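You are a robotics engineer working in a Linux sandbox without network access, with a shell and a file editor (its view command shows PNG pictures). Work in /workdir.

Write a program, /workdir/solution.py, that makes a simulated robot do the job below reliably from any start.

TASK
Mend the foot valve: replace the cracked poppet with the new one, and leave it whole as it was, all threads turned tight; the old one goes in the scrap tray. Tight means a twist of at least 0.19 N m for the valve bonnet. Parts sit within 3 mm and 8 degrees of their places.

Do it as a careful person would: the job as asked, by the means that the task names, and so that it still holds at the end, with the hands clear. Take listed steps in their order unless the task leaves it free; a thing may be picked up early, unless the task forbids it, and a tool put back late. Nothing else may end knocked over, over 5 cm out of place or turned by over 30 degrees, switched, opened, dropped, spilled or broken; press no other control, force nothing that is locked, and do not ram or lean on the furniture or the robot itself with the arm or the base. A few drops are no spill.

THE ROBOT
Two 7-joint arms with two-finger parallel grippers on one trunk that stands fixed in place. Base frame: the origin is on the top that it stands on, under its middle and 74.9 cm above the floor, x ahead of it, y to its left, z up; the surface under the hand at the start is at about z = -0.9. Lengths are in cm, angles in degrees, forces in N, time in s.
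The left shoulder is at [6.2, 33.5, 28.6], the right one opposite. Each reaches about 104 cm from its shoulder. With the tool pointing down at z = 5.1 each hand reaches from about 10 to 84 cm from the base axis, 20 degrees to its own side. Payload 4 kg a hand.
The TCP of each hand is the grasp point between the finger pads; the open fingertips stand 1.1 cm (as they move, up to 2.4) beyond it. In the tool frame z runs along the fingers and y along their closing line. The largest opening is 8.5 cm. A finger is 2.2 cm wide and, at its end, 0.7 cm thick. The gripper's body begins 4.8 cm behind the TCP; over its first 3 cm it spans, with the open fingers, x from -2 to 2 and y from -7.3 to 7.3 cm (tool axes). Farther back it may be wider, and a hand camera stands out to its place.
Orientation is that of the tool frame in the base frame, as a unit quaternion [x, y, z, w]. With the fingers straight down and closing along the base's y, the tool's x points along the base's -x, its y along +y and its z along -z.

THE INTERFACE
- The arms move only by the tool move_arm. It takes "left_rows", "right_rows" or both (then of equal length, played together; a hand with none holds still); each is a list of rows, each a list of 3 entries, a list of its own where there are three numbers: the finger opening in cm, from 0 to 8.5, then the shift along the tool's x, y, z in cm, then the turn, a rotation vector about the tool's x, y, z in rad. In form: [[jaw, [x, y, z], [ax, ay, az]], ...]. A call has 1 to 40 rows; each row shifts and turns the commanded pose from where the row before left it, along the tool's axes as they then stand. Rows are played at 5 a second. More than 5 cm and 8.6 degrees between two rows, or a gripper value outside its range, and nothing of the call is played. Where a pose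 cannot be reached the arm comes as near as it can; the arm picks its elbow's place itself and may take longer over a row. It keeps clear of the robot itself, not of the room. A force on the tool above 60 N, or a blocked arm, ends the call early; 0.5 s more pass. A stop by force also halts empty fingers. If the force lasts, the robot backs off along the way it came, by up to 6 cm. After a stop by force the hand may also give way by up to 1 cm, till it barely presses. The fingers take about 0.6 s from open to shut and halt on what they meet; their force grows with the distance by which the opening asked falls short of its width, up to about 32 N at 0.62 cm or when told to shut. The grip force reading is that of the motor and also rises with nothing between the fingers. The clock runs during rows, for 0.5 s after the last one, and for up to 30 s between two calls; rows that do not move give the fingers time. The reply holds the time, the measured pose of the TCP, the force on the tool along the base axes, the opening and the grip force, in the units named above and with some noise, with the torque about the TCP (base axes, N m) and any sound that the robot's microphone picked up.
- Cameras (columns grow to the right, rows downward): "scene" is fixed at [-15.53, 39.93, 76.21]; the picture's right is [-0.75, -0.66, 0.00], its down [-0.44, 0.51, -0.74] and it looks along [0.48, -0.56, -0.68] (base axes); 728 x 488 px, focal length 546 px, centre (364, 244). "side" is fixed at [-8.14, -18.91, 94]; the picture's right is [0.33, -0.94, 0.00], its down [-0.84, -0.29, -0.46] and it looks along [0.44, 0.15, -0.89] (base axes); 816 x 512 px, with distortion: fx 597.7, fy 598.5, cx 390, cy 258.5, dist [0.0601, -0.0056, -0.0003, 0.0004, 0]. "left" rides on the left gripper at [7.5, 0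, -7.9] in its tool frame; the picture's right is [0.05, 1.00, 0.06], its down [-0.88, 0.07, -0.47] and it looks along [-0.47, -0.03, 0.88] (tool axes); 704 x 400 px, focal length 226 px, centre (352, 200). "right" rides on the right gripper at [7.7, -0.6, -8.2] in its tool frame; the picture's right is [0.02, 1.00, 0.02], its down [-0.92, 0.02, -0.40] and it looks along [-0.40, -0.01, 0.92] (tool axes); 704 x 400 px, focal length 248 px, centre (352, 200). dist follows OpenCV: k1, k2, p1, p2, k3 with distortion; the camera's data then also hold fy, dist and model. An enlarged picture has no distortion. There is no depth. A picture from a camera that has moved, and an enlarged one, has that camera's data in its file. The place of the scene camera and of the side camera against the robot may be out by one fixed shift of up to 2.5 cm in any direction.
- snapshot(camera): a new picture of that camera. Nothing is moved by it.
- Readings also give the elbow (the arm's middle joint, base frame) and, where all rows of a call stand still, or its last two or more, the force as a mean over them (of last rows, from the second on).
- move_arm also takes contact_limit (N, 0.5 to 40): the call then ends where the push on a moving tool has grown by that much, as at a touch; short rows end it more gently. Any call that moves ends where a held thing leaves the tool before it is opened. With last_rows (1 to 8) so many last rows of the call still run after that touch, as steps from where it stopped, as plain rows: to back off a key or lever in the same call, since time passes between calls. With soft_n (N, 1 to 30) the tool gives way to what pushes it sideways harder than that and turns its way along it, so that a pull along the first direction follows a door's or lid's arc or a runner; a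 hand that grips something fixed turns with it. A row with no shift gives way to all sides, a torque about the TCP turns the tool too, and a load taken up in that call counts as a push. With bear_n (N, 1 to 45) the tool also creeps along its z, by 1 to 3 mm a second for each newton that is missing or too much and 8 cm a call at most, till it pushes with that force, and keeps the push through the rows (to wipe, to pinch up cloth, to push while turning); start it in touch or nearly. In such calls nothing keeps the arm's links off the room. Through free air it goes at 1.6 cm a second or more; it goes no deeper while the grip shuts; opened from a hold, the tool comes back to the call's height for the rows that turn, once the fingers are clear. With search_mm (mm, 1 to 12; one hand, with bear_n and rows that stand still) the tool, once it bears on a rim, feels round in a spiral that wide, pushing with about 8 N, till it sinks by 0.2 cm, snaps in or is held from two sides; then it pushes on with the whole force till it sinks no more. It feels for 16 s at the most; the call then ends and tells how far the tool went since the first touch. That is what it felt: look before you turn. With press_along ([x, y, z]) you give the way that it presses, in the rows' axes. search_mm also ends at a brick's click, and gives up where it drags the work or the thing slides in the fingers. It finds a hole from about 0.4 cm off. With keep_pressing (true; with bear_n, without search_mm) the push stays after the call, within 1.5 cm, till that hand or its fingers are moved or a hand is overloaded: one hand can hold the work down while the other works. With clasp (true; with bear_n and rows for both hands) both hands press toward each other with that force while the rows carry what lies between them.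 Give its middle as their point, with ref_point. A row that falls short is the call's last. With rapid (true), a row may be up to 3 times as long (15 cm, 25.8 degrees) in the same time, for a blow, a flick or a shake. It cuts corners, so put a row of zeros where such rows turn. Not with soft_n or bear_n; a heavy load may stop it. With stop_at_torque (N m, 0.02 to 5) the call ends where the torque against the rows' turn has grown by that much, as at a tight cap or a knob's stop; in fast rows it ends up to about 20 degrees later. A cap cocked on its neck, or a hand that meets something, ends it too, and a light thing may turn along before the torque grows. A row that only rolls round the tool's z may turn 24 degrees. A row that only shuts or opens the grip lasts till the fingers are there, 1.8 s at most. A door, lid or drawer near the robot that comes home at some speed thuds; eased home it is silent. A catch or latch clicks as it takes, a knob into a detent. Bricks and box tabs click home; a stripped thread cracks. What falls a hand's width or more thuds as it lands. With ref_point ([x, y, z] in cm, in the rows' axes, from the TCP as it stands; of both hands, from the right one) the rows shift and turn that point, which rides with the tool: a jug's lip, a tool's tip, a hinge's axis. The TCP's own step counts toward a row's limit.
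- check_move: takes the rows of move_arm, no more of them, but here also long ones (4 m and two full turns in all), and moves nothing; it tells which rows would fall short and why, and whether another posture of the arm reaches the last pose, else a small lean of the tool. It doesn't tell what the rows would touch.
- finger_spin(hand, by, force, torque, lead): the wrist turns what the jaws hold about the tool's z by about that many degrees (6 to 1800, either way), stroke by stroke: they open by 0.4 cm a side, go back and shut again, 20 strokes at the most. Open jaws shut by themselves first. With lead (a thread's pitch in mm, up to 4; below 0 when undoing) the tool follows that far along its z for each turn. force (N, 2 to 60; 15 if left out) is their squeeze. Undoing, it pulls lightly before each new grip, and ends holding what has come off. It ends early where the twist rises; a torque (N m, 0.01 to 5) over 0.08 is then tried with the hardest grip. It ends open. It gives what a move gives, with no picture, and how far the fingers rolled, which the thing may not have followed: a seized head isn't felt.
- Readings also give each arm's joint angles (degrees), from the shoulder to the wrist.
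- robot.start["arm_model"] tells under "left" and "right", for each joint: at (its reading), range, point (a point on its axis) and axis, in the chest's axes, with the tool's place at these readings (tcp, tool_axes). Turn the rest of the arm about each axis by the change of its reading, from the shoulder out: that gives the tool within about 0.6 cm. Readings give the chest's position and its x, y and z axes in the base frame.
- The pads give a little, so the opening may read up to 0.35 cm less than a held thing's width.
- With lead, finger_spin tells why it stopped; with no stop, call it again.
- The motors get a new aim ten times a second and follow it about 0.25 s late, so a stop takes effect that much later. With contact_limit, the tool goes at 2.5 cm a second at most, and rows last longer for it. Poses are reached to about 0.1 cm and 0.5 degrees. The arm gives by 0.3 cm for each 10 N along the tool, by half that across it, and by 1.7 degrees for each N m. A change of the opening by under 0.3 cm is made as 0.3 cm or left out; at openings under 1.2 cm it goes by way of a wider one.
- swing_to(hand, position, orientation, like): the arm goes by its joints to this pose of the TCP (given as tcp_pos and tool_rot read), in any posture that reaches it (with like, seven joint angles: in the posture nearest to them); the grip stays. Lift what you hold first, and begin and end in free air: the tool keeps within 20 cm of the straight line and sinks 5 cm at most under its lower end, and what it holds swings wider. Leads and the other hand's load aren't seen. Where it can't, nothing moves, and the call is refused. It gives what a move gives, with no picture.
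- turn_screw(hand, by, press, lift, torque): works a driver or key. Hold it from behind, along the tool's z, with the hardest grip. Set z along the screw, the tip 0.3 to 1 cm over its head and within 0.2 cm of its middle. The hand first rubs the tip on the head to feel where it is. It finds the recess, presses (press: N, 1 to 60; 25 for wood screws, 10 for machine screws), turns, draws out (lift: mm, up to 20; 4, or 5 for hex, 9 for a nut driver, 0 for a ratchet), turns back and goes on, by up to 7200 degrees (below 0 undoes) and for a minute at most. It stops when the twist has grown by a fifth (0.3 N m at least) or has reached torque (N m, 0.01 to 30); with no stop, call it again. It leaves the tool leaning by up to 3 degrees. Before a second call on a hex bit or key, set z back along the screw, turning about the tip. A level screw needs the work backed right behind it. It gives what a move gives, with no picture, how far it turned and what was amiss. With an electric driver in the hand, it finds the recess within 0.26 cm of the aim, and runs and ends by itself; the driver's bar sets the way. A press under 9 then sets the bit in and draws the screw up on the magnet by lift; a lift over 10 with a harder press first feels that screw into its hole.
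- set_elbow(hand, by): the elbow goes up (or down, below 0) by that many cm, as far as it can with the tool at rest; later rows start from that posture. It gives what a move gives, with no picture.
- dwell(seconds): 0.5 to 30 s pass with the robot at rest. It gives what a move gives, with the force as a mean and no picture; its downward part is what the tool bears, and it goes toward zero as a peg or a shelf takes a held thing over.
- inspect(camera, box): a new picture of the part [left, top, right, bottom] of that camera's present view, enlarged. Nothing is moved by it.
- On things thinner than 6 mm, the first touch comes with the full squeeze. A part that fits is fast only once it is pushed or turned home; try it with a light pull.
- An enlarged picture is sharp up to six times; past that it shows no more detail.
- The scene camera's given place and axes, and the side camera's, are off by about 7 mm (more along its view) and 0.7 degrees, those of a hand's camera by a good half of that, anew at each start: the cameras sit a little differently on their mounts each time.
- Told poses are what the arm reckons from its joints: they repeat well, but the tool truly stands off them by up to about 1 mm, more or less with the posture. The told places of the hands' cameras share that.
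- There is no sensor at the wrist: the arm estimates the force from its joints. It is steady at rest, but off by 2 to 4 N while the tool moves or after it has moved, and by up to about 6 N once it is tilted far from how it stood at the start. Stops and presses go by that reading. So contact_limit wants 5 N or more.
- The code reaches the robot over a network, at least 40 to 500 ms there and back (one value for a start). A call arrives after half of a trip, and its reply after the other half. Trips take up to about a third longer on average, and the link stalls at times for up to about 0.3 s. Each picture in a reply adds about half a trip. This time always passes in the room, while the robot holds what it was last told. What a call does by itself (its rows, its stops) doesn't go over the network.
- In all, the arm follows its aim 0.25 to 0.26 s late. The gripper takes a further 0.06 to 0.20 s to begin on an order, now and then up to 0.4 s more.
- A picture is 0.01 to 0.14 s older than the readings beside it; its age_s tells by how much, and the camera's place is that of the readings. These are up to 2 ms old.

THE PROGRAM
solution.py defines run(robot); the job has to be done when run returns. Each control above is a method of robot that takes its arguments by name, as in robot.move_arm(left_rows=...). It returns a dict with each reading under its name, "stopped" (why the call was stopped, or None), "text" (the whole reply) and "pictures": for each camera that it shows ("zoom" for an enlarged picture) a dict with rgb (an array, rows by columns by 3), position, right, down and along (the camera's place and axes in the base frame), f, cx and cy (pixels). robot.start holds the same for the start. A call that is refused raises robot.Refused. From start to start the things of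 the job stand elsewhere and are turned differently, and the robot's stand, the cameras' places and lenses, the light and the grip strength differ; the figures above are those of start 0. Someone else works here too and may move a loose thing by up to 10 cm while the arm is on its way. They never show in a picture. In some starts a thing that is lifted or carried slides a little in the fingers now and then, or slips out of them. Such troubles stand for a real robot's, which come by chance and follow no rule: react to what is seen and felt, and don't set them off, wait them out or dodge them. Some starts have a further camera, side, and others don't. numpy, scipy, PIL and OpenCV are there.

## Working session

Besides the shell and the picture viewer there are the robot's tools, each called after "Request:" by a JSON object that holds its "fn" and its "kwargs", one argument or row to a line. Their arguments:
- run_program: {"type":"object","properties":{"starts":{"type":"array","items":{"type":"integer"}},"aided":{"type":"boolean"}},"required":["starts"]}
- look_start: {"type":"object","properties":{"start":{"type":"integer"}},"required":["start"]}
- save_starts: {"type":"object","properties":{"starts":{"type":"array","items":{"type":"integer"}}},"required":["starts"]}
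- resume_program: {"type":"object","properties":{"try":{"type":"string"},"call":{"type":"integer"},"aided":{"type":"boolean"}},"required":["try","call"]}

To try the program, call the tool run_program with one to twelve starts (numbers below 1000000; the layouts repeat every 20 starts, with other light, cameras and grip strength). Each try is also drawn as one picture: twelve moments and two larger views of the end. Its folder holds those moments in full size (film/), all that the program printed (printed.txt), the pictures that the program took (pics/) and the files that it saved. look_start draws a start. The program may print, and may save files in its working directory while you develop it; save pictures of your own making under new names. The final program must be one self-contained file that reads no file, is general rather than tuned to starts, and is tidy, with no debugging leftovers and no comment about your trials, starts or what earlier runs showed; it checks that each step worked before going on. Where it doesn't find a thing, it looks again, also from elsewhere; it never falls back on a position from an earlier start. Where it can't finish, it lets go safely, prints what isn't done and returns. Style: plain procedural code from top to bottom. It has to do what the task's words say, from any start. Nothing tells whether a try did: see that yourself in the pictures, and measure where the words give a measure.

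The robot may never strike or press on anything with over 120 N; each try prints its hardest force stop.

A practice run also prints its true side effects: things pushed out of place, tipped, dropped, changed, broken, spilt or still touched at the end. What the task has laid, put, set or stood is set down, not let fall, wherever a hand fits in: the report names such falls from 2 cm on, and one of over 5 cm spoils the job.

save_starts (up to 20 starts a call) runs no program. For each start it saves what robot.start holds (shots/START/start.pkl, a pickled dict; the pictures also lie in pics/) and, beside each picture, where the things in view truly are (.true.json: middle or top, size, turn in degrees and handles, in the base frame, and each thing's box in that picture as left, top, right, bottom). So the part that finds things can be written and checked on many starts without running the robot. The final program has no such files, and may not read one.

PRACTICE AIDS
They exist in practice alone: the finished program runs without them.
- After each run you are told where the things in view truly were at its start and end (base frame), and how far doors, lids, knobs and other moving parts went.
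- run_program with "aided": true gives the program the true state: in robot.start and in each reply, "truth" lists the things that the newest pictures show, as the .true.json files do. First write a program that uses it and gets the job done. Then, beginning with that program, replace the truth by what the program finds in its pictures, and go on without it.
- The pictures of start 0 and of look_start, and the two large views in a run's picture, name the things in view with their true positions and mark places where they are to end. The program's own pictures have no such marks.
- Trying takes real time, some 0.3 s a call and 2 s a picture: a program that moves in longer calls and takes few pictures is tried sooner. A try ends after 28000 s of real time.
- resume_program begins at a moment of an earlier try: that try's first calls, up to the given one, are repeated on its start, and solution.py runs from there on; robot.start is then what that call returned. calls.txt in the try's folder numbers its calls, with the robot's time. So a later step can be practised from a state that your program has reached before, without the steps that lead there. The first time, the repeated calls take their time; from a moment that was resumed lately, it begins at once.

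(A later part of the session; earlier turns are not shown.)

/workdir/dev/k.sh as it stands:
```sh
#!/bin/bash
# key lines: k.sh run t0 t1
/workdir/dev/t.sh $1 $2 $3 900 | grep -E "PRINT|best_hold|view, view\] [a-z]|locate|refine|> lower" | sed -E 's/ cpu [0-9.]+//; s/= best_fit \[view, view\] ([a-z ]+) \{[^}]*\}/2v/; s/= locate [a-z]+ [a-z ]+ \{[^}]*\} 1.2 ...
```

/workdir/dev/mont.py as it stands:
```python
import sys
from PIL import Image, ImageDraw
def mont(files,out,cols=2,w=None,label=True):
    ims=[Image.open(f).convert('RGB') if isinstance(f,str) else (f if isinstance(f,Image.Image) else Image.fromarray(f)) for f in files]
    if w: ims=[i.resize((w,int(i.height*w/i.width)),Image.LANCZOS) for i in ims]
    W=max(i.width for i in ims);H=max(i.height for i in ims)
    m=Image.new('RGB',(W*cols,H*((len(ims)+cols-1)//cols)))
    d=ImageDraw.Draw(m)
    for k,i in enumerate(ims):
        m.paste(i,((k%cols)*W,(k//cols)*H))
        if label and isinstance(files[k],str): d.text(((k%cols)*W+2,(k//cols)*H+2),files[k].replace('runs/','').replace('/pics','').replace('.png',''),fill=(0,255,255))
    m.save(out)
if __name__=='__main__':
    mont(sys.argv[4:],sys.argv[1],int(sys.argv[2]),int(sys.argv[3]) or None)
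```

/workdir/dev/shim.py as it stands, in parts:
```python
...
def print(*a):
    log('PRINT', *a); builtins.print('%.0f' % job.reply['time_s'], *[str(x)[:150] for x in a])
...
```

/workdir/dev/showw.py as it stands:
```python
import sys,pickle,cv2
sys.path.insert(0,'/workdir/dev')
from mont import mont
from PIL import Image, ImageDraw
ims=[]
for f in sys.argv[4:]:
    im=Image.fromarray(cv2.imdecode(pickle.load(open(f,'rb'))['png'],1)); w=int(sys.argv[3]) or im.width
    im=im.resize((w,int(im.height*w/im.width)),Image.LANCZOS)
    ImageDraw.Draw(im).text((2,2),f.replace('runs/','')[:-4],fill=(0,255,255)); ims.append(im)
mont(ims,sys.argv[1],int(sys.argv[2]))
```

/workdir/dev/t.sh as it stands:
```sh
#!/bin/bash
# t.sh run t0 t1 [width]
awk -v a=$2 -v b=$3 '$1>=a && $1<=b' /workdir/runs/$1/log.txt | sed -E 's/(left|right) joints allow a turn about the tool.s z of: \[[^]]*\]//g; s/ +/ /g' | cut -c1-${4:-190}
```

Request:
{"fn": "run_program", "kwargs": {
  "starts": [249,236,240,241,243,244,245,246,247,248,254,255],
  "aided": true
}}

```text
start 249: the program ran to its end; ended at 1499 s after 671 calls; force stops 0; side effects: none; picture: runs/027_start249/film.png
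truly, at the start (base frame, cm): new poppet middle [23.9, -22.9, 2.9], turned -103.0 degrees; stem guide middle [15.2, -26.3, 9.1], turned -94.0 degrees; valve bonnet middle [15.2, -26.3, 9.1], turned -94.0 degrees; cracked poppet middle [15.2, -26.3, 6.4], turned -94.0 degrees; scrap tray top [20.2, -5.0, -0.2], turned -93.0 degrees; float arm carton middle [46.5, -67.8, 5.5], turned -104.0 degrees; poppet block middle [26.2, -37.9, 2.8], turned -80.0 degrees; check valve carton middle [49.4, 14.8, 5.5], turned -152.0 degrees; leaflet middle [46.3, -28.0, 13.0], turned -87.0 degrees
truly, at the end (base frame, cm): new poppet middle [15.2, -26.3, 6.4], turned -102.0 degrees; stem guide middle [15.1, -26.3, 9.1], turned -108.0 degrees; valve bonnet middle [15.2, -26.3, 9.7], turned -121.0 degrees; cracked poppet middle [20.0, -4.9, 3.3], turned -92.0 degrees; scrap tray top [20.2, -5.0, -0.2], turned -93.0 degrees; leaflet middle [46.3, -28.0, 13.0], turned -87.0 degrees; scrap tray middle [20.2, -5.0, 0.9], turned -93.0 degrees; suction hose coil middle [31.7, 34.3, 2.8], turned 31.0 degrees; poppet block middle [26.2, -37.9, 2.8], turned -80.0 degrees
376 Trying again: the spring has slipped out of the fingers
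404 Trying again: the spring isn't where it was
431 Trying again: the spring isn't where it was
459 Trying again: the spring isn't where it was
486 Trying again: the spring isn't where it was
513 Trying again: the spring isn't where it was
540 Trying again: the spring isn't where it was
567 Trying again: the spring isn't where it was
594 Trying again: the spring isn't where it was
622 Trying again: the spring isn't where it was
759 Trying again: the cracked poppet has slipped out of the fingers
911 Trying again: the spring has slipped out of the fingers
955 Trying again: the left hand can't get round the spring
1010 Trying again: the right hand can't get round the spring
1066 Trying again: the right hand can't get round the spring
1129 Trying again: the left hand can't get round the spring
1172 Trying again: the left hand can't get round the spring
1384 Trying again: the bonnet has slipped out of the fingers
1498 OK

start 236: the program ran to its end; ended at 1071 s after 546 calls; force stops 0; side effects: none; picture: runs/027_start236/film.png
truly, at the start (base frame, cm): new poppet middle [9.1, -14.2, 3.4], turned 64.0 degrees; stem guide middle [17.7, -19.5, 9.6], turned -84.0 degrees; valve bonnet middle [17.7, -19.5, 9.6], turned -84.0 degrees; cracked poppet middle [17.7, -19.5, 6.9], turned -84.0 degrees; scrap tray top [19.7, 3.6, 0.3], turned -66.0 degrees; leaflet middle [41.8, -20.8, 12.8], turned -78.0 degrees; float arm carton middle [55.2, -51.0, 5.8], turned -76.0 degrees; poppet block middle [19.1, -43.8, 3.3], turned -84.0 degrees; check valve carton middle [48.4, 24.5, 10.7], turned -97.0 degrees
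truly, at the end (base frame, cm): new poppet middle [17.7, -19.5, 6.9], turned 64.0 degrees; stem guide middle [17.7, -19.5, 9.6], turned -83.0 degrees; valve bonnet middle [17.7, -19.5, 10.4], turned -113.0 degrees; cracked poppet middle [17.9, 7.9, 3.8], turned -75.0 degrees; scrap tray top [22.0, 5.7, 0.3], turned -55.0 degrees; check valve carton middle [48.4, 24.5, 10.7], turned -97.0 degrees; scrap tray middle [22.0, 5.7, 1.4], turned -55.0 degrees; poppet block middle [19.1, -43.8, 3.3], turned -84.0 degrees; float arm carton middle [55.2, -51.0, 5.8], turned -76.0 degrees; leaflet middle [41.8, -20.8, 12.8], turned -78.0 degrees
302 Trying again: the bonnet has slipped out of the fingers
377 Trying again: the spring has slipped out of the fingers
452 Trying again: the spacer has slipped out of the fingers
701 Trying again: the stem guide has slipped out of the fingers
784 Trying again: the bonnet has slipped out of the fingers
856 Trying again: the bonnet isn't where it was
938 Trying again: the bonnet isn't where it was
1041 Keeping the posture: it found no way there; nothing moved
1071 OK

start 240: the program ran to its end; ended at 772 s after 421 calls; force stops 0; side effects: none; picture: runs/027_start240/film.png
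truly, at the start (base frame, cm): new poppet middle [31.7, 0.0, 2.5], turned 153.0 degrees; stem guide middle [23.5, -7.7, 8.6], turned -87.0 degrees; valve bonnet middle [23.5, -7.7, 8.6], turned -87.0 degrees; cracked poppet middle [23.5, -7.7, 6.0], turned -87.0 degrees; scrap tray top [19.9, 13.5, -0.5], turned -99.0 degrees; leaflet middle [48.5, -2.6, 12.7], turned -86.0 degrees; poppet block middle [31.5, -22.1, 2.4], turned -97.0 degrees; scrap tray middle [19.9, 13.5, 0.6], turned -99.0 degrees
truly, at the end (base frame, cm): new poppet middle [23.5, -7.7, 6.0], turned 151.0 degrees; stem guide middle [23.4, -7.7, 8.6], turned 98.0 degrees; valve bonnet middle [23.5, -7.7, 9.2], turned -127.0 degrees; cracked poppet middle [22.0, 11.9, 2.9], turned -102.0 degrees; scrap tray top [19.9, 13.5, -0.5], turned -99.0 degrees; coupling carton middle [35.6, -65.7, 9.8], turned -116.0 degrees; scrap tray middle [19.9, 13.5, 0.6], turned -99.0 degrees; leaflet middle [48.5, -2.6, 12.7], turned -86.0 degrees
294 Trying again: the stem guide has slipped out of the fingers
342 Trying again: the spring has slipped out of the fingers
424 Trying again: the cracked poppet has slipped out of the fingers
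663 Trying again: the stem guide isn't where it was
771 OK

start 241: the program ran to its end; ended at 1005 s after 466 calls; force stops 0; side effects: none; picture: runs/027_start241/film.png
truly, at the start (base frame, cm): new poppet middle [18.4, -15.2, 3.2], turned 137.0 degrees; valve bonnet middle [25.3, 2.3, 9.5], turned -86.0 degrees; scrap tray top [21.9, 19.3, 0.0], turned -100.0 degrees; leaflet middle [47.1, 6.3, 12.4], turned -89.0 degrees; check valve carton middle [55.2, 49.5, 5.2], turned -41.0 degrees; poppet block middle [29.8, -12.5, 0.7], turned -99.0 degrees; scrap tray middle [21.9, 19.3, 1.1], turned -100.0 degrees
truly, at the end (base frame, cm): new poppet middle [32.2, -8.2, 1.0], turned 93.0 degrees; spring spacer middle [34.6, -23.9, 0.0], turned -85.0 degrees; valve spring middle [16.6, -1.5, 0.9], turned -94.0 degrees; stem guide middle [15.1, -7.4, 0.3], turned -86.0 degrees; valve bonnet middle [24.0, -24.0, 4.6], turned -143.0 degrees; cracked poppet middle [22.1, 19.9, 3.6], turned -85.0 degrees; scrap tray top [21.9, 19.3, 0.0], turned -100.0 degrees; poppet block middle [29.6, -13.4, 0.7], turned -108.0 degrees; leaflet middle [47.1, 6.3, 12.4], turned -89.0 degrees; scrap tray middle [21.9, 19.3, 1.1], turned -100.0 degrees; suction hose coil middle [26.1, 66.6, 3.5], turned -86.0 degrees; check valve carton middle [55.2, 49.5, 5.2], turned -41.0 degrees; float arm carton middle [62.8, -38.4, 10.1], turned -80.0 degrees
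376 Trying again: the spring has slipped out of the fingers
550 Trying again: the new poppet has slipped out of the fingers
608 Trying again: the left hand can't get round the new poppet
670 Trying again: the right hand can't get round the new poppet
725 Trying again: the left hand can't get round the new poppet
793 Trying again: the right hand can't get round the new poppet
845 Trying again: the right hand can't get round the new poppet
904 Trying again: the left hand can't get round the new poppet
968 Trying again: the left hand can't get round the new poppet
1004 STUCK new poppet valve no hand can get at the new poppet

start 243: the program ran to its end; ended at 915 s after 511 calls; force stops 0; side effects: none; picture: runs/027_start243/film.png
truly, at the start (base frame, cm): new poppet middle [20.2, -11.1, 3.4], turned 72.0 degrees; valve bonnet middle [29.0, -8.7, 9.7], turned -96.0 degrees; scrap tray top [22.1, 10.0, 0.3], turned -95.0 degrees; leaflet middle [56.7, -14.9, 12.3], turned -92.0 degrees; poppet block middle [34.3, -33.7, 1.0], turned -121.0 degrees; float arm carton middle [55.2, -54.5, 6.1], turned -62.0 degrees; scrap tray middle [22.1, 10.0, 1.4], turned -95.0 degrees
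truly, at the end (base frame, cm): new poppet middle [29.0, -8.7, 6.9], turned 71.0 degrees; valve bonnet middle [29.0, -8.7, 10.3], turned -112.0 degrees; cracked poppet middle [22.1, 9.9, 3.8], turned -102.0 degrees; scrap tray top [22.1, 10.0, 0.3], turned -95.0 degrees; scrap tray middle [22.1, 10.0, 1.4], turned -95.0 degrees; coupling carton middle [31.2, -71.8, 6.1], turned -92.0 degrees; poppet block middle [34.3, -33.7, 1.0], turned -121.0 degrees; float arm carton middle [55.2, -54.5, 6.1], turned -62.0 degrees
300 Trying again: the bonnet has slipped out of the fingers
374 Trying again: the stem guide has slipped out of the fingers
454 Trying again: the spacer has slipped out of the fingers
507 Trying again: the cracked poppet has slipped out of the fingers
600 Trying again: the spacer has slipped out of the fingers
701 Trying again: the spring has slipped out of the fingers
914 OK

start 244: the program ran to its end; ended at 1603 s after 802 calls; force stops 0; side effects: none; picture: runs/027_start244/film.png
truly, at the start (base frame, cm): new poppet middle [33.1, -16.7, 2.5], turned 139.0 degrees; stem guide middle [23.9, -9.4, 8.5], turned -93.0 degrees; valve bonnet middle [23.9, -9.4, 8.5], turned -93.0 degrees; cracked poppet middle [23.9, -9.4, 5.9], turned -93.0 degrees; scrap tray top [23.8, 13.5, -0.5], turned -134.0 degrees; float arm carton middle [50.7, -54.8, 9.3], turned -100.0 degrees; leaflet middle [56.1, -14.4, 11.4], turned -102.0 degrees; poppet block middle [19.2, -30.3, 2.4], turned -121.0 degrees; check valve carton middle [57.4, 33.2, 7.5], turned -63.0 degrees; coupling carton middle [28.5, -70.6, 9.3], turned -128.0 degrees
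truly, at the end (base frame, cm): new poppet middle [24.0, -9.4, 5.9], turned 130.0 degrees; stem guide middle [24.0, -9.4, 8.5], turned -84.0 degrees; valve bonnet middle [23.9, -9.4, 9.3], turned 159.0 degrees; cracked poppet middle [23.9, 12.9, 2.9], turned -92.0 degrees; scrap tray top [23.8, 13.5, -0.5], turned -134.0 degrees; float arm carton middle [50.7, -54.8, 9.3], turned -100.0 degrees; coupling carton middle [28.5, -70.6, 9.3], turned -128.0 degrees; scrap tray middle [23.8, 13.5, 0.5], turned -134.0 degrees; poppet block middle [19.2, -30.3, 2.4], turned -121.0 degrees
367 Trying again: the spacer has slipped out of the fingers
478 Trying again: the new poppet has slipped out of the fingers
534 Trying again: the new poppet isn't where it was
597 Trying again: the new poppet isn't where it was
671 Trying again: the new poppet isn't where it was
735 Trying again: the new poppet isn't where it was
798 Trying again: the new poppet isn't where it was
871 Trying again: the new poppet isn't where it was
934 Trying again: the new poppet isn't where it was
997 Trying again: the new poppet isn't where it was
1066 Trying again: the new poppet isn't where it was
1127 Trying again: the new poppet isn't where it was
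1308 Trying again: the spring has slipped out of the fingers
1390 Trying again: the stem guide has slipped out of the fingers
1462 Trying again: the bonnet has slipped out of the fingers
1603 OK

start 245: the program ran to its end; ended at 1092 s after 617 calls; force stops 0; side effects: none; picture: runs/027_start245/film.png
truly, at the start (base frame, cm): new poppet middle [39.5, -25.0, 3.0], turned 159.0 degrees; valve bonnet middle [27.2, -8.4, 9.3], turned -96.0 degrees; scrap tray top [20.4, 14.9, -0.2], turned -77.0 degrees; float arm carton middle [52.0, -49.4, 8.2], turned 41.0 degrees; leaflet middle [59.7, -6.4, 12.2], turned -109.0 degrees; poppet block middle [37.3, -18.6, 0.5], turned -63.0 degrees; coupling carton middle [27.9, -68.1, 10.4], turned -128.0 degrees
truly, at the end (base frame, cm): new poppet middle [27.2, -8.3, 6.5], turned -149.0 degrees; valve bonnet middle [27.2, -8.4, 9.9], turned 7.0 degrees; cracked poppet middle [20.0, 15.0, 3.4], turned -91.0 degrees; scrap tray top [20.4, 14.9, -0.2], turned -77.0 degrees; coupling carton middle [27.9, -68.1, 10.4], turned -128.0 degrees; scrap tray middle [20.4, 14.9, 0.9], turned -77.0 degrees; float arm carton middle [52.0, -49.4, 8.2], turned 41.0 degrees
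305 Trying again: the bonnet has slipped out of the fingers
429 Trying again: the stem guide has slipped out of the fingers
510 Trying again: the spacer has slipped out of the fingers
594 Trying again: the new poppet has slipped out of the fingers
680 Trying again: the right hand can't get round the spacer
826 Trying again: the stem guide has slipped out of the fingers
917 Trying again: the bonnet has slipped out of the fingers
955 Trying again: the left hand finds no way
978 Trying again: the bonnet isn't where it was
1092 OK

start 246: the program ran to its end; ended at 873 s after 464 calls; force stops 0; side effects: none; picture: runs/027_start246/film.png
truly, at the start (base frame, cm): new poppet middle [4.6, 10.6, 2.8], turned 45.0 degrees; valve bonnet middle [14.3, 4.2, 8.8], turned -87.0 degrees; scrap tray top [28.0, 24.5, -0.2], turned -92.0 degrees; leaflet middle [48.0, 4.5, 11.7], turned -78.0 degrees; check valve carton middle [46.0, 45.4, 5.3], turned -116.0 degrees; scrap tray middle [28.0, 24.5, 0.9], turned -92.0 degrees; poppet block middle [21.4, -12.9, 0.4], turned -123.0 degrees
truly, at the end (base frame, cm): new poppet middle [14.2, 4.2, 6.1], turned 46.0 degrees; valve bonnet middle [14.3, 4.2, 9.4], turned -98.0 degrees; cracked poppet middle [28.0, 24.0, 3.2], turned -87.0 degrees; scrap tray top [28.0, 24.5, -0.2], turned -92.0 degrees; coupling carton middle [25.7, -57.5, 5.3], turned -138.0 degrees; check valve carton middle [46.0, 45.4, 5.3], turned -116.0 degrees; scrap tray middle [28.0, 24.5, 0.9], turned -92.0 degrees; leaflet middle [48.0, 4.5, 11.7], turned -78.0 degrees; float arm carton middle [45.1, -32.7, 5.3], turned -104.0 degrees
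279 Trying again: the bonnet has slipped out of the fingers
315 Trying again: the stem guide has slipped out of the fingers
405 Trying again: the spacer has slipped out of the fingers
595 Trying again: the stem guide isn't where it was
651 Trying again: the stem guide has slipped out of the fingers
760 Trying again: the right hand finds no way
792 Trying again: the bonnet isn't where it was
797 Trying again: stopped in row 14 (right hand): the arm was blocked; the commanded pose is now the measured one
799 Trying again: stopped in row 3 (right hand): the arm was blocked; the commanded pose is now the measured one
800 Trying again: stopped in row 4 (right hand): the arm was blocked; the commanded pose is now the measured one
872 OK

start 247: the program ran to its end; ended at 865 s after 373 calls; force stops 0; side effects: none; picture: runs/027_start247/film.png
truly, at the start (base frame, cm): new poppet middle [12.8, -20.5, 2.8], turned 47.0 degrees; stem guide middle [20.9, 2.6, 9.0], turned -84.0 degrees; valve bonnet middle [20.9, 2.6, 9.0], turned -84.0 degrees; scrap tray top [29.4, 24.1, -0.3], turned -90.0 degrees; leaflet middle [53.9, 11.2, 12.5], turned -90.0 degrees; scrap tray middle [29.4, 24.1, 0.9], turned -90.0 degrees; check valve carton middle [50.8, 45.7, 5.7], turned -94.0 degrees; poppet block middle [25.6, -15.9, 0.4], turned -99.0 degrees
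truly, at the end (base frame, cm): new poppet middle [20.9, 2.5, 6.3], turned 47.0 degrees; stem guide middle [20.9, 2.5, 9.0], turned -90.0 degrees; valve bonnet middle [20.9, 2.6, 9.7], turned -128.0 degrees; cracked poppet middle [30.0, 24.1, 3.2], turned -83.0 degrees; scrap tray top [29.4, 24.1, -0.3], turned -90.0 degrees; coupling carton middle [35.9, -56.8, 5.7], turned -48.0 degrees; leaflet middle [53.9, 11.2, 12.5], turned -90.0 degrees; scrap tray middle [29.4, 24.1, 0.9], turned -90.0 degrees; check valve carton middle [50.8, 45.7, 5.7], turned -94.0 degrees
456 Trying again: the stem guide has slipped out of the fingers
863 OK

start 248: the program ran to its end; ended at 1379 s after 741 calls; force stops 0; side effects: fv spring is still touched; fv scrap is still touched; picture: runs/027_start248/film.png
truly, at the start (base frame, cm): new poppet middle [33.4, -9.6, 2.5], turned 78.0 degrees; stem guide middle [24.4, -10.7, 8.4], turned -90.0 degrees; valve bonnet middle [24.4, -10.7, 8.4], turned -90.0 degrees; cracked poppet middle [24.4, -10.7, 5.8], turned -90.0 degrees; scrap tray top [21.4, 12.3, -0.5], turned -52.0 degrees; float arm carton middle [56.1, -53.5, 5.6], turned -115.0 degrees; check valve carton middle [53.2, 22.7, 5.6], turned -80.0 degrees; leaflet middle [50.3, -14.5, 12.3], turned -85.0 degrees; coupling carton middle [38.4, -70.1, 5.6], turned -118.0 degrees; poppet block middle [33.0, -19.6, 2.4], turned -95.0 degrees
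truly, at the end (base frame, cm): 
330 Trying again: the spring has slipped out of the fingers
379 Trying again: the spacer has slipped out of the fingers
514 Trying again: the spacer has slipped out of the fingers
702 Trying again: the spring has slipped out of the fingers
828 Trying again: the left hand gets no grip on the spring
882 Trying again: the left hand gets no grip on the spring
928 Trying again: the left hand can't get round the spring
983 Trying again: the right hand gets no grip on the spring
1034 Trying again: the left hand can't get round the spring
1092 Trying again: the right hand gets no grip on the spring
1160 Trying again: the left hand gets no grip on the spring
1198 Trying again: the right hand finds no way
1223 Trying again: the left hand can't get round the spring
1272 Trying again: the left hand gets no grip on the spring
1325 Trying again: the left hand gets no grip on the spring
1379 Trying again: the right hand gets no grip on the spring
1379 STUCK spring valve too many tries have failed

start 254: the program ran to its end; ended at 985 s after 711 calls; force stops 0; side effects: fv spring on the floor; picture: runs/027_start254/film.png
truly, at the start (base frame, cm): new poppet middle [12.4, -26.7, 2.7], turned -165.0 degrees; valve bonnet middle [25.4, -3.8, 8.9], turned -94.0 degrees; scrap tray top [27.6, 20.4, -0.3], turned -100.0 degrees; leaflet middle [50.6, -2.2, 12.5], turned -89.0 degrees; float arm carton middle [52.0, -38.6, 5.6], turned -76.0 degrees; poppet block middle [19.8, -18.5, 0.3], turned -75.0 degrees
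truly, at the end (base frame, cm): 
336 Trying again: the stem guide has slipped out of the fingers
384 Trying again: the spring has slipped out of the fingers
971 STUCK spring bench the spring can't be found

start 255: the program ran to its end; ended at 741 s after 341 calls; force stops 0; side effects: none; picture: runs/027_start255/film.png
truly, at the start (base frame, cm): new poppet middle [17.9, -6.3, 3.5], turned -144.0 degrees; stem guide middle [18.2, -13.2, 8.9], turned -84.0 degrees; valve bonnet middle [18.2, -13.2, 9.0], turned -84.0 degrees; cracked poppet middle [18.2, -13.2, 6.2], turned -84.0 degrees; scrap tray top [20.3, 10.9, -0.4], turned -90.0 degrees; leaflet middle [49.5, -10.0, 13.4], turned -91.0 degrees; float arm carton middle [47.8, -52.7, 9.7], turned -30.0 degrees; check valve carton middle [42.9, 27.5, 9.7], turned -83.0 degrees; scrap tray middle [20.3, 10.9, 0.7], turned -90.0 degrees; coupling carton middle [30.1, -77.0, 8.1], turned 150.0 degrees
truly, at the end (base frame, cm): new poppet middle [18.1, -13.1, 6.2], turned -146.0 degrees; stem guide middle [18.1, -13.1, 8.9], turned -53.0 degrees; valve bonnet middle [18.2, -13.2, 9.5], turned 145.0 degrees; cracked poppet middle [21.1, 10.1, 3.1], turned -84.0 degrees; scrap tray top [20.3, 10.9, -0.4], turned -90.0 degrees; float arm carton middle [47.8, -52.7, 9.7], turned -30.0 degrees; check valve carton middle [42.9, 27.5, 9.7], turned -83.0 degrees; scrap tray middle [20.3, 10.9, 0.7], turned -90.0 degrees; coupling carton middle [30.1, -77.0, 8.1], turned 150.0 degrees; poppet block middle [22.9, -29.0, 0.3], turned -41.0 degrees; leaflet middle [49.5, -10.0, 13.4], turned -91.0 degrees
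378 Trying again: the spring has slipped out of the fingers
555 Trying again: the new poppet has slipped out of the fingers
740 OK
```

```bash
cd /workdir && dev/k.sh 027_start249 376 440; echo; dev/k.sh 027_start249 620 660; echo; dev/k.sh 027_start244 478 680; echo;  dev/k.sh 027_start244 1127 1200; echo; dev/t.sh 027_start246 752 812 230 | grep -v "look w"
```

```text
 376.0 PRINT the spring has slipped out of the fingers
 389.7 2v -> {[ 15.33 -26.31 7.72] [-0.05 -0. 1. ] score=0.45} TRUTH [15.3, -26.3, 7.2] tilt 0 ERR [-0.03 -0.01 1.78]
 389.7  spring bench -> hold(left h-15 l0 s0 tcp[ 15.85 -26.47 10.47] foot[-0.6 0. -2.75]) strain 2.7
 403.9 refine spring 1 {[ 16.21 -26.59 7.7 ] [0. 0. 1.] score=0.29}
 403.9 PRINT the spring isn't where it was
 417.1 2v -> {[ 15.43 -26.27 7.73] [-0.08 -0.01 1. ] score=0.43} TRUTH [15.3, -26.3, 7.2] tilt 0 ERR [0.03 0.02 1.79]
 417.1  spring bench -> hold(left h-15 l0 s0 tcp[ 15.91 -26.44 10.48] foot[-0.6 0. -2.75]) strain 2.6
 431.1 refine spring 1 {[ 16.11 -26.47 7.74] [0. 0. 1.] score=0.28}
 431.1 PRINT the spring isn't where it was

 622.0 refine spring 1 {[ 16.28 -26.64 7.86] [0. 0. 1.] score=0.28}
 622.0 PRINT the spring isn't where it was
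 633.9 2v -> {[ 15.26 -26.27 7.77] [-0.01 -0.02 1. ] score=0.42} TRUTH [15.3, -26.3, 7.2] tilt 0 ERR [-0.05 0. 1.84]
 651.6 2v -> {[ 15.31 -26.21 5.9 ] [ 0.03 -0.03 1. ] score=0.66} TRUTH [15.3, -26.3, 7.2] tilt 0 ERR [ 0.04 0.06 -0.03]
 651.6  spring bench -> hold(left h0 l0 s0 tcp[ 15.34 -26.24 8.65] foot[ 0. 0. -2.75]) strain 3.6

 478.2 PRINT the new poppet has slipped out of the fingers
 485.7 2v -> {[22.96 -9.84 1.74] [0.41 0.16 0.9 ] score=0.43} TRUTH [17.5, -14.3, 0.6] tilt 94 ERR [6.85 5.01 4.18]
 515.3 2v -> {[ 14.56 -15.86 0.9 ] [ 0.89 0.45 -0.09] score=0.70} TRUTH [17.5, -14.3, 0.6] tilt 94 ERR [ 0.07 -0.04 -0.01]
 515.3  new poppet valve -> hold(left h-153 l5 s108 tcp[ 18.69 -13.78 1.93] foot[ 4.6 0. -0.37]) strain 5.4
 534.2 refine new poppet 1 {[ 14.3 -15.93 1.2 ] [ 0.87 0.44 -0.22] score=0.37}
 534.2 PRINT the new poppet isn't where it was
 543.8 2v -> {[22.85 -8.67 1.91] [ 0.26 -0.33 0.91] score=0.35} TRUTH [17.5, -14.3, 0.6] tilt 94 ERR [6.23 4.49 4.39]
 577.9 2v -> {[ 14.53 -15.84 0.92] [ 0.89 0.45 -0.09] score=0.69} TRUTH [17.5, -14.3, 0.6] tilt 94 ERR [ 0.05 -0.02 0.01]
 577.9  new poppet valve -> hold(left h-153 l5 s108 tcp[ 18.66 -13.76 1.93] foot[ 4.6 -0. -0.37]) strain 5.4
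 597.0 refine new poppet 1 {[ 14.42 -15.85 1.15] [ 0.87 0.43 -0.22] score=0.38}
 597.0 PRINT the new poppet isn't where it was
 606.9 2v -> {[22.77 -8.88 2.18] [ 0.27 -0.31 0.91] score=0.35} TRUTH [17.5, -14.3, 0.6] tilt 94 ERR [6.2 4.38 4.67]
 642.5 2v -> {[ 14.53 -15.83 0.89] [ 0.89 0.45 -0.09] score=0.69} TRUTH [17.5, -14.3, 0.6] tilt 94 ERR [ 0.05 -0.01 -0. ]
 642.5  new poppet valve -> hold(left h-153 l5 s108 tcp[ 18.66 -13.75 1.93] foot[ 4.6 -0. -0.37]) strain 5.4
 671.2 refine new poppet 1 {[ 14.46 -15.87 1.15] [ 0.87 0.44 -0.22] score=0.38}
 671.2 PRINT the new poppet isn't where it was

1136.4 2v -> {[22.89 -8.58 1.93] [ 0.24 -0.36 0.9 ] score=0.34} TRUTH [17.5, -14.3, 0.6] tilt 94 ERR [6.2 4.5 4.39]
1168.6 2v -> {[ 14.63 -15.83 0.96] [ 0.89 0.45 -0.09] score=0.69} TRUTH [17.5, -14.3, 0.6] tilt 94 ERR [ 0.15 -0.01 0.06]
1168.6  new poppet valve -> hold(right h27 l30 s-65 tcp[ 20.08 -13.09 2.17] foot[-4.68 -0. -4.1 ]) strain 14.2
1190.7 refine new poppet 1 {[ 14.56 -15.87 0.9 ] [ 0.89 0.45 -0.09] score=0.61}
1190.7 loc TRUTH [17.5, -14.3, 0.6] tilt 94 ERR [ 0.08 -0.05 0.01]

 753.3 . move r 1 [19.72, 2.38, 4.34] h-27/l-26 F [1.6, -0.8, 3.2] Mz -0.18 o 4.32 j [85, 40, -2, 112, 36, 43, -145] ez 60
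 754.2 . move r 1 [19.63, 2.37, 4.41] h-27/l-26 F [-1.5, -1.0, 3.7] Mz -0.27 o 2.84 j [85, 40, -2, 112, 36, 44, -145] ez 60
 755.5 . move r 7 14 [19.8, 2.4, 7.36] h-27/l-25 F [-0.6, 0.6, -2.6] Mz -0.23 o 2.75 j [84, 36, -3, 112, 34, 47, -141] ez 62
 757.6 . move r 10 [19.78, 2.27, 21.89] h-27/l-25 F [-1.8, 1.8, -2.3] Mz -0.22 o 2.75 j [82, 21, -6, 102, 26, 69, -128] ez 67
 760.3 > put_down valve
 760.3 CHECK right hand would fall short: row 5, 6 (row 5: joint 6 at its end (1 is at the shoulder); short by 1.1 cm and 18.0 degrees; another posture of the arm reaches the last pose)
 760.3 CHECK right hand would fall short: row 5, 6 (row 5: joint 6 at its end (1 is at the shoulder); short by 1.6 cm and 25.0 degrees; another posture of the arm reaches the last pose)
 760.3 CHECK right hand would fall short: row 5, 6, 7 (row 5: joint 6 at its end (1 is at the shoulder); short by 1.9 cm and 31.0 degrees; another posture of the arm reaches the last pose)
 760.3 CHECK right hand would fall short: row 5, 6, 7 (row 5: joint 6 at its end (1 is at the shoulder); short by 2.4 cm and 38.0 degrees; another posture of the arm reaches the last pose)
 760.3 CHECK right hand would fall short: row 4, 5, 6, 7 (row 4: joint 6 at its end (1 is at the shoulder); short by 0.8 cm and 13.0 degrees; another posture of the arm reaches the last pose)
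 760.3 CHECK right hand would fall short: row 4, 5, 6, 7 (row 4: joint 6 at its end (1 is at the shoulder); short by 0.3 cm and 8.0 degrees; another posture of the arm reaches the last pose)
 760.3 CHECK right hand would fall short: row 5, 6, 7, 8, 9 (row 5: joint 6 at its end (1 is at the shoulder); short by 2.0 cm and 32.0 degrees; another posture of the arm reaches the last pose)
 760.3 CHECK right hand would fall short: row 4, 5, 6, 7 (row 4: joint 6 at its end (1 is at the shoulder); short by 0.7 cm and 21.0 degrees; another posture of the arm reaches the last pose)
 760.3 CHECK right hand would fall short: row 4, 5, 6, 7, 8, 9 (row 4: joint 6 at its end (1 is at the shoulder); short by 0.1 cm and 4.0 degrees; another posture of the arm reaches the last pose)
 760.3 CHECK right hand would fall short: row 5, 6, 7 (row 5: joint 6 at its end (1 is at the shoulder); short by 1.2 cm and 36.0 degrees; another posture of the arm reaches the last pose)
 760.3 CHECK right hand would fall short: row 5, 6, 7 (row 5: joint 6 at its end (1 is at the shoulder); short by 1.1 cm and 30.0 degrees; another posture of the arm reaches the last pose)
 760.3 PRINT Trying again: the right hand finds no way
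 760.3 > back_off
 760.3 . move r 20 [38.02, -30.11, 41.8] h0/l-0 F [-1.1, 0.1, -6.7] Mz -0.09 o 2.75 j [41, 0, 36, 86, 0, 93, -4] ez 70
 767.8 . swin r 0 [37.95, -30.04, 42.02] h0/l-0 F [-0.1, 0.2, -4.9] Mz -0.07 o 2.75 j [41, 0, 36, 85, 0, 94, -4] ez 70
 770.5 > put_down valve
 770.5 . move r 22 [32.39, -6.73, 21.83] h105/l65 F [0.3, 2.5, -1.5] Mz -0.5 o 2.75 j [79, 51, 18, 79, 25, 102, 36] ez 54
 775.9 . move r 21 9 [32.35, -6.75, 11.66] h105/l65 F [0.3, 1.2, 0.1] Mz -0.37 o 2.75 j [79, 61, 17, 80, 22, 93, 31] ez 48
 780.8 > lower hold(right h-27 l-25 s65 tcp[19.77 2.36 4.33] foot[ 6.9 0. -5.83]) {cost=29.56 tcp=[32.39 -6.72 8.16] turn=h105/l65 place={foot=[33. -9. -0.56] axis=[0. 0. 1.]}}
 780.8 . move r 1 [32.43, -6.71, 11.71] h105/l65 F [-0.6, 1.0, -1.2] Mz -0.35 o 2.75 j [79, 61, 17, 80, 22, 93, 31] ez 48
 781.7 . move r 31 6 [32.44, -6.67, 8.42] h105/l65 F [0.8, 1.0, 0.9] Mz -0.56 o 2.75 j [79, 65, 16, 79, 21, 91, 29] ez 46 stopped in row 26 (right hand): TOUCH
 787.5 . move r 9 6 [32.43, -6.65, 8.42] h105/l65 F [0.9, 1.3, -0.2] Mz -0.58 o 2.75 j [79, 65, 16, 79, 21, 91, 29] ez 46 stopped in row 3 (right hand): TOUCH
 788.9 = lower -> True cpu 0.0 
 788.9 . move r 1 [32.43, -6.64, 8.43] h105/l65 F [0.9, 1.3, 2.7] Mz -0.57 o 4.32 j [79, 65, 16, 79, 21, 91, 29] ez 46
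 790.1 . move r 4 [32.39, -6.7, 12.41] h105/l65 F [0.8, 1.5, 3.3] Mz -0.74 o 4.32 j [79, 60, 16, 80, 22, 94, 31] ez 48
 791.6 refine bonnet 1 {foot=[ 33.55 -10.31 -0.6 ] axis=[0. 0. 1.] score=0.25} moved [ 0.01 -0.18 -0.04]
 791.6 = locate right bonnet {foot=[33.04 -8.93 -0.56] axis=[0. 0. 1.]} 1.20 -> None cpu 0.1 TRUTH [34.1, -12.7, 4.2] tilt 0
 791.6 PRINT Trying again: the bonnet isn't where it was
 791.6 > back_off
 791.6 . move r 3 20 [32.38, -6.66, 13.87] h105/l65 F [-0.8, 1.7, 3.1] Mz -0.51 o 4.32 j [79, 59, 16, 80, 23, 95, 31] ez 49
 793.3 > hunt bonnet
 793.3 CHECK right hand would fall short: row 3, 4, 5, 6 (row 3: joint 6 at its end (1 is at the shoulder); short by 0.6 cm and 10.0 degrees; another posture of the arm reaches the last pose)
 793.3 . move r 21 [35.7, -6.35, 32.1] h51/l32 F [-0.4, 0.1, -1.2] Mz -0.2 o 8.53 j [58, 37, 28, 61, -6, 114, 19] ez 61 the right forearm leant on something, up to 32 N stops so far: 1 stopped in row 14 (right hand): the arm was b
 797.2 PRINT Trying again: stopped in row 14 (right hand): the arm was blocked; the commanded pose is now the measured one
 797.2 > back_off
 797.2 > hunt bonnet
 797.2 . move r 10 [35.72, -6.11, 32.34] h49/l30 F [0.6, 0.2, 0.8] Mz -0.18 o 8.53 j [58, 36, 28, 62, -7, 113, 17] ez 62 the right forearm leant on something, up to 34 N stops so far: 2 stopped in row 3 (right hand): the arm was b
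 798.7 PRINT Trying again: stopped in row 3 (right hand): the arm was blocked; the commanded pose is now the measured one
 798.7 > back_off
 798.7 > hunt bonnet
 798.7 . move r 10 [36.06, -6.02, 33.05] h43/l27 F [0.2, 1.2, -0.5] Mz -0.03 o 8.53 j [57, 34, 30, 63, -10, 111, 13] ez 63 the right forearm leant on something, up to 34 N stops so far: 3 stopped in row 4 (right hand): the arm was
 800.3 PRINT Trying again: stopped in row 4 (right hand): the arm was blocked; the commanded pose is now the measured one
 800.3 > back_off
 800.3 > hunt bonnet
 800.3 . move r 9 [38.91, -5.99, 38.03] h-0/l0 F [-0.5, -0.1, 0.8] Mz -0.25 o 8.53 j [67, 17, 40, 76, -11, 90, -28] ez 68 stops so far: 3
 803.0 = best_fit [view] bonnet {foot=[ 34.04 -12.43 -0.56] axis=[0. 0. 1.] score=0.76} -> {foot=[ 30.43 -14.24 -1.41] axis=[0.31 0.15 0.94] score=0.95} cpu 0.4 TRUTH [34.1, -12.7, 4.2] tilt 0 ERR [-2.17 -0.81 -1.12]
 803.0 = is_it [view] bonnet {foot=[ 30.43 -14.24 -1.41] axis=[0.31 0.15 0.94] score=0.95} -> True cpu 0.0 
 803.0 > close_views bonnet {foot=[ 30.43 -14.24 -1.41] axis=[0.31 0.15 0.94] score=0.95}
 803.0 . move r 12 [31.96, -13.61, 13.9] h60/l0 F [0.2, 0.5, 0.7] Mz 0.02 o 6.03 j [60, 17, 30, 123, -13, 41, 39] ez 68 stops so far: 3
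 809.7 . move r 2 9 [31.95, -13.49, 12.96] h60/l0 F [-1.0, 0.0, 0.0] Mz -0.11 o 6.03 j [60, 19, 29, 124, -14, 39, 39] ez 68 stops so far: 3
 810.8 . move r 14 [31.48, -13.24, 13.89] h-30/l-15 F [-2.9, 1.0, 1.4] Mz -0.21 o 6.03 j [101, 25, 66, 129, -15, 34, -56] ez 66 stops so far: 3
```

```bash
cd /workdir && ls runs/027_start246/film | head -20; python -c "
import cv2,glob
f=sorted(glob.glob('runs/027_start246/film/*'))
im=cv2.imread(f[10]); print(im.shape); cv2.imwrite('/tmp/a.png',im)"; grep -l "leant on" runs/*/log.txt | tr '\n' ' '
```

```text
00_0s.png
01_44s.png
02_68s.png
03_109s.png
04_160s.png
05_205s.png
06_287s.png
07_359s.png
08_502s.png
09_701s.png
10_781s.png
11_873s.png
(400, 640, 3)
runs/009_start9/log.txt runs/016_start205/log.txt runs/027_start246/log.txt 
```

View /tmp/a.png

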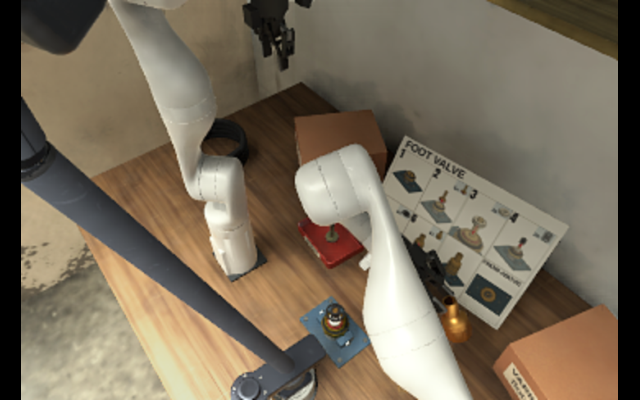

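```bash
cd /workdir; grep -h "leant on" runs/009_start9/log.txt runs/016_start205/log.txt | sed -E 's/(left|right) joints allow[^]]*\]//g' | cut -c1-260 | head -4; python - <<'E'
import cv2,glob,numpy as np
ims=[]
for s in (246,240,241,243,244,245,247,248,249,254,255,236):
    im=cv2.imread(sorted(glob.glob(f'/workdir/runs/027_start{s}/film/*'))[0]); ims.append(cv2.resize(im,(320,200),interpolation=cv2.INTER_AREA))
cv2.imwrite('/tmp/a.png',np.vstack([np.hstack(ims[i:i+4]) for i in (0,4,8)]))
E
```

```text
go l err [ 0.39  0.25 -0.14] [-0.2 -0.  -0.4] t 90.1 p [16.01, -24.92, 24.86] F [6.5, 4.3, -2.4] M [-0.05, 0.09, 0.03] o 8.41 g 0.1 j [105, 51, 65, 58, -45, 93, -175] ['the right upper arm leant on something, up to 7 N']
go l err [0.98 0.28 0.94] [ 2.3 -0.6 -0.1] t 91.6 p [16.18, -26.02, 20.94] F [17.0, 15.0, 10.5] M [-1.03, 1.26, -0.09] o 8.41 g 0.0 j [104, 53, 63, 62, -47, 87, -173] ['the right upper arm leant on something, up to 23 N']
1089.4   . move r 18 9 [35.01, 15.1, 5.88] h105/l-60 F [-0.3, -1.9, -0.5] Mz -0.1 o 3.48 j [-10, 98, -82, 109, 91, 26, 11] ez 22  the right upper arm leant on something, up to 18 N
1093.6   . move r 1  [34.96, 15.11, 5.93] h104/l-60 F [-0.3, -1.7, -1.0] Mz -0.31 o 3.48 j [-10, 98, -82, 109, 90, 26, 11] ez 22  the right upper arm leant on something, up to 22 N
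```

View /tmp/a.png

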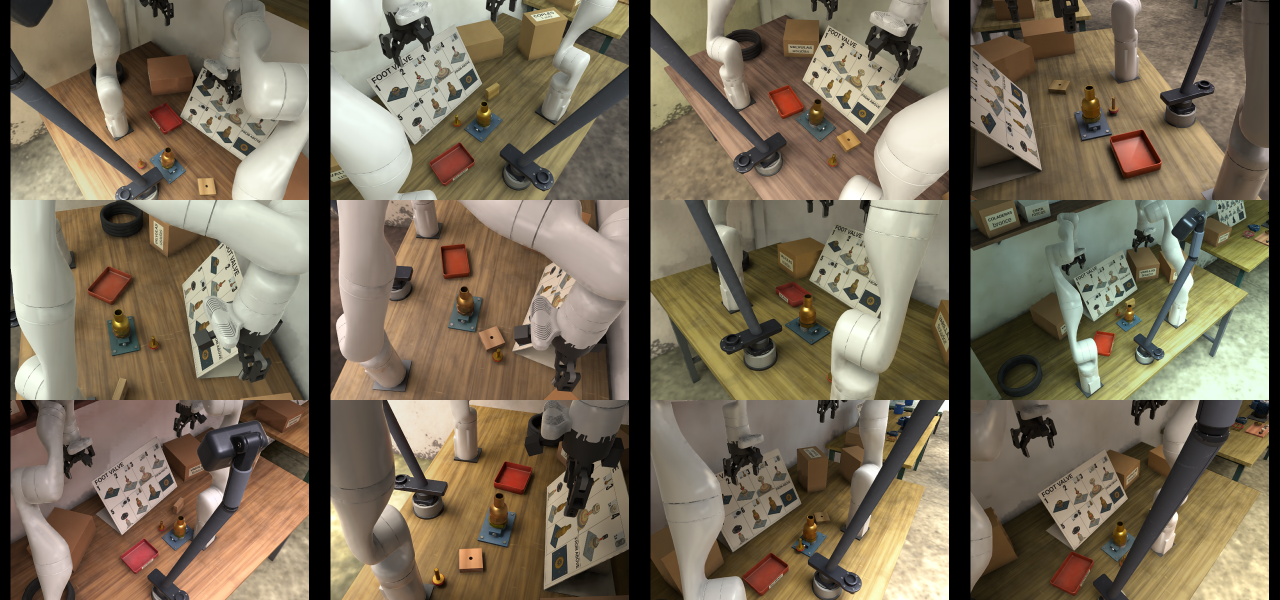

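```bash
cd /workdir && dev/k.sh 027_start248 780 990; dev/t.sh 027_start248 818 829 130 | grep move; echo; dev/k.sh 027_start241 570 730;  dev/t.sh 027_start241 600 609 130 | grep move; a=$(dev/t.sh 027_start248 780 829 | grep -o "w[0-9]*_[a-z_]*.pkl" | tail -2 | sed 's#^#runs/027_start248/#'); b=$(dev/t.sh 027_start241 570 609 | grep -o "w[0-9]*_[a-z_]*.pkl" | tail -2 | sed 's#^#runs/027_start241/#');  c=$(dev/t.sh 027_start249 911 956 | grep -o "w[0-9]*_[a-z_]*.pkl" | tail -2 | sed 's#^#runs/027_start249/#'); python dev/showw.py /tmp/a.png 2 480 $a $b $c
```

```text
 801.2 2v -> {[22.5 2.57 -0.32] [0.9 0.44 0.06] score=0.58} TRUTH [23.7, 3.1, 0.1] tilt 90 ERR [-0.12 0. -0.35]
 801.2  spring valve -> hold(left h-154 l25 s-65 tcp[22.56 2.6 1.62] foot[-1.34 -0. -2.69]) strain 10.4
 813.8 refine spring 1 {[25.14 3.81 -0.25] [-0.87 -0.49 0. ] score=0.63}
 813.8 loc TRUTH [23.7, 3.1, 0.1] tilt 90 ERR [ 0.38 0.11 -0.35]
 827.6 PRINT the left hand gets no grip on the spring
 856.6 2v -> {[24.84 3.59 -0.25] [-0.87 -0.49 -0.01] score=0.57} TRUTH [23.7, 2.9, 0.2] tilt 90 ERR [ 0.08 0.11 -0.47]
 856.6  spring valve -> hold(left h29 l25 s-65 tcp[24.77 3.56 1.6 ] foot[-1.34 0. -2.69]) strain 20.0
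 870.5 refine spring 1 {[22.32 2.1 -0.27] [0.87 0.49 0. ] score=0.60}
 870.5 loc TRUTH [23.7, 2.9, 0.2] tilt 90 ERR [-0.32 -0.21 -0.47]
 881.9 PRINT the left hand gets no grip on the spring
 908.2 2v -> {[22.79 2.22 -0.02] [ 0.84 0.54 -0.1 ] score=0.60} TRUTH [23.8, 2.7, 0.1] tilt 90 ERR [ 0. 0.17 -0.24]
 908.2  spring valve -> hold(left h33 l-55 s35 tcp[22.35 1.94 1.64] foot[ 0.45 0. -3.27]) strain 16.1
 922.9 refine spring 1 {[24.83 3.31 0.15] [-0.87 -0.49 0. ] score=0.63}
 922.9 loc TRUTH [23.8, 2.7, 0.1] tilt 90 ERR [-0.03 0.01 0.05]
 927.6 PRINT the left hand can't get round the spring
 952.9 2v -> {[22.74 2.14 0.02] [ 0.87 0.5 -0.02] score=0.60} TRUTH [23.8, 2.8, 0.1] tilt 90 ERR [-0.01 -0.05 -0.1 ]
 952.9  spring valve -> hold(right h30 l25 s-65 tcp[24.77 3.32 2. ] foot[-1.34 0. -2.69]) strain 13.7
 974.2 refine spring 1 {[22.75 2.2 0.13] [0.86 0.5 0. ] score=0.55}
 974.2 loc TRUTH [23.8, 2.8, 0.1] tilt 90 ERR [-0. 0.01 0.03]
 983.4 PRINT the right hand gets no grip on the spring
 819.9 . move l 3 7 [23.05, 2.61, 2.08] h-151/l25 F [1.9, -3.1, 3.5] Mz 0.2 o 3.33 j [41, 63, -62, 119, 76, 79, 0] ez 47 stopped i
 821.2 . move l 1 [23.1, 2.7, 2.17] h-151/l25 F [1.5, -2.4, 1.8] Mz 0.12 o 3.33 j [42, 63, -62, 120, 77, 79, 0] ez 48
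 822.0 . move l 1 [23.1, 2.69, 2.19] h-151/l25 F [1.8, -2.4, 3.3] Mz 0.17 o 2.28 j [41, 63, -62, 120, 77, 79, 0] ez 48
 827.6 . move l 1 [23.1, 2.69, 2.18] h-151/l25 F [1.4, -2.5, 2.3] Mz 0.14 o 3.88 j [41, 63, -62, 120, 77, 79, 0] ez 48
 828.5 . move l 23 20 [23.07, 2.74, 13.45] h-151/l25 F [-0.2, -1.5, 1.4] Mz -0.18 o 3.88 j [35, 50, -73, 116, 62, 86, 11] ez 55

 586.5 2v -> {[35.63 -7.89 1.86] [-0.97 -0.06 -0.23] score=0.56} TRUTH [32.2, -8.2, 1.0] tilt 103 ERR [-0.02 0.1 0.06]
 586.5  new poppet valve -> hold(left h4 l-50 s53 tcp[28.98 -8.31 2.21] foot[ 3.95 0. -5.39]) strain 24.2
 601.0 refine new poppet 1 {[35.49 -7.87 1.78] [-0.97 -0.08 -0.22] score=0.62}
 601.0 loc TRUTH [32.2, -8.2, 1.0] tilt 103 ERR [-0.15 0.06 -0.02]
 608.1 PRINT the left hand can't get round the new poppet
 643.0 2v -> {[35.66 -7.8 1.66] [-0.97 -0.07 -0.22] score=0.65} TRUTH [32.2, -8.2, 1.0] tilt 103 ERR [ 0.02 0.16 -0.13]
 643.0  new poppet valve -> hold(right h4 l-60 s43 tcp[28.87 -8.26 1.98] foot[ 3.23 -0. -6. ]) strain 28.5
 661.5 refine new poppet 1 {[35.54 -7.94 1.79] [-0.97 -0.07 -0.22] score=0.64}
 661.5 loc TRUTH [32.2, -8.2, 1.0] tilt 103 ERR [-0.11 0.02 -0.01]
 669.5 PRINT the right hand can't get round the new poppet
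 696.8 2v -> {[35.57 -7.87 1.61] [-0.97 -0.07 -0.22] score=0.66} TRUTH [32.2, -8.2, 1.0] tilt 103 ERR [-0.08 0.09 -0.17]
 696.8  new poppet valve -> hold(left h-176 l45 s-58 tcp[29.02 -8.33 2.3 ] foot[-4.27 0. -5.01]) strain 29.8
 719.3 refine new poppet 1 {[35.49 -8.07 1.63] [-0.97 -0.07 -0.22] score=0.79}
 719.3 loc TRUTH [32.2, -8.2, 1.0] tilt 103 ERR [-0.16 -0.1 -0.17]
 725.2 PRINT the left hand can't get round the new poppet
 601.0 refine new poppet 1 {foot=[35.49 -7.87 1.78] axis=[-0.97 -0.08 -0.22] score=0.62} moved [-0.04 0.12 -0. ]
 601.0 . move l 1 [28.77, -8.46, 7.25] h4/l-50 F [-0.6, 0.7, 2.6] Mz -0.33 o 2.51 j [94, 48, 4, 109, 65, 52, -151] ez 56
 602.4 . move l 1 [28.86, -8.35, 7.25] h5/l-50 F [-0.6, 0.5, 3.2] Mz -0.19 o 2.51 j [94, 48, 4, 109, 65, 52, -151] ez 56
 603.4 . move l 15 7 [28.81, -8.41, 4.05] h4/l-50 F [-0.8, 0.9, 0.9] Mz -0.26 o 2.51 j [94, 52, 5, 109, 67, 49, -156] ez 53 stoppe
 606.6 . move l 10 7 [28.84, -8.37, 4.05] h4/l-50 F [-1.2, 0.5, 2.1] Mz -0.28 o 2.51 j [94, 52, 5, 109, 68, 49, -156] ez 53 stoppe
 608.1 . move l 22 20 [28.87, -8.29, 14.66] h5/l-50 F [-2.0, 1.7, 1.5] Mz -0.4 o 2.51 j [93, 38, 3, 109, 61, 57, -141] ez 61
```

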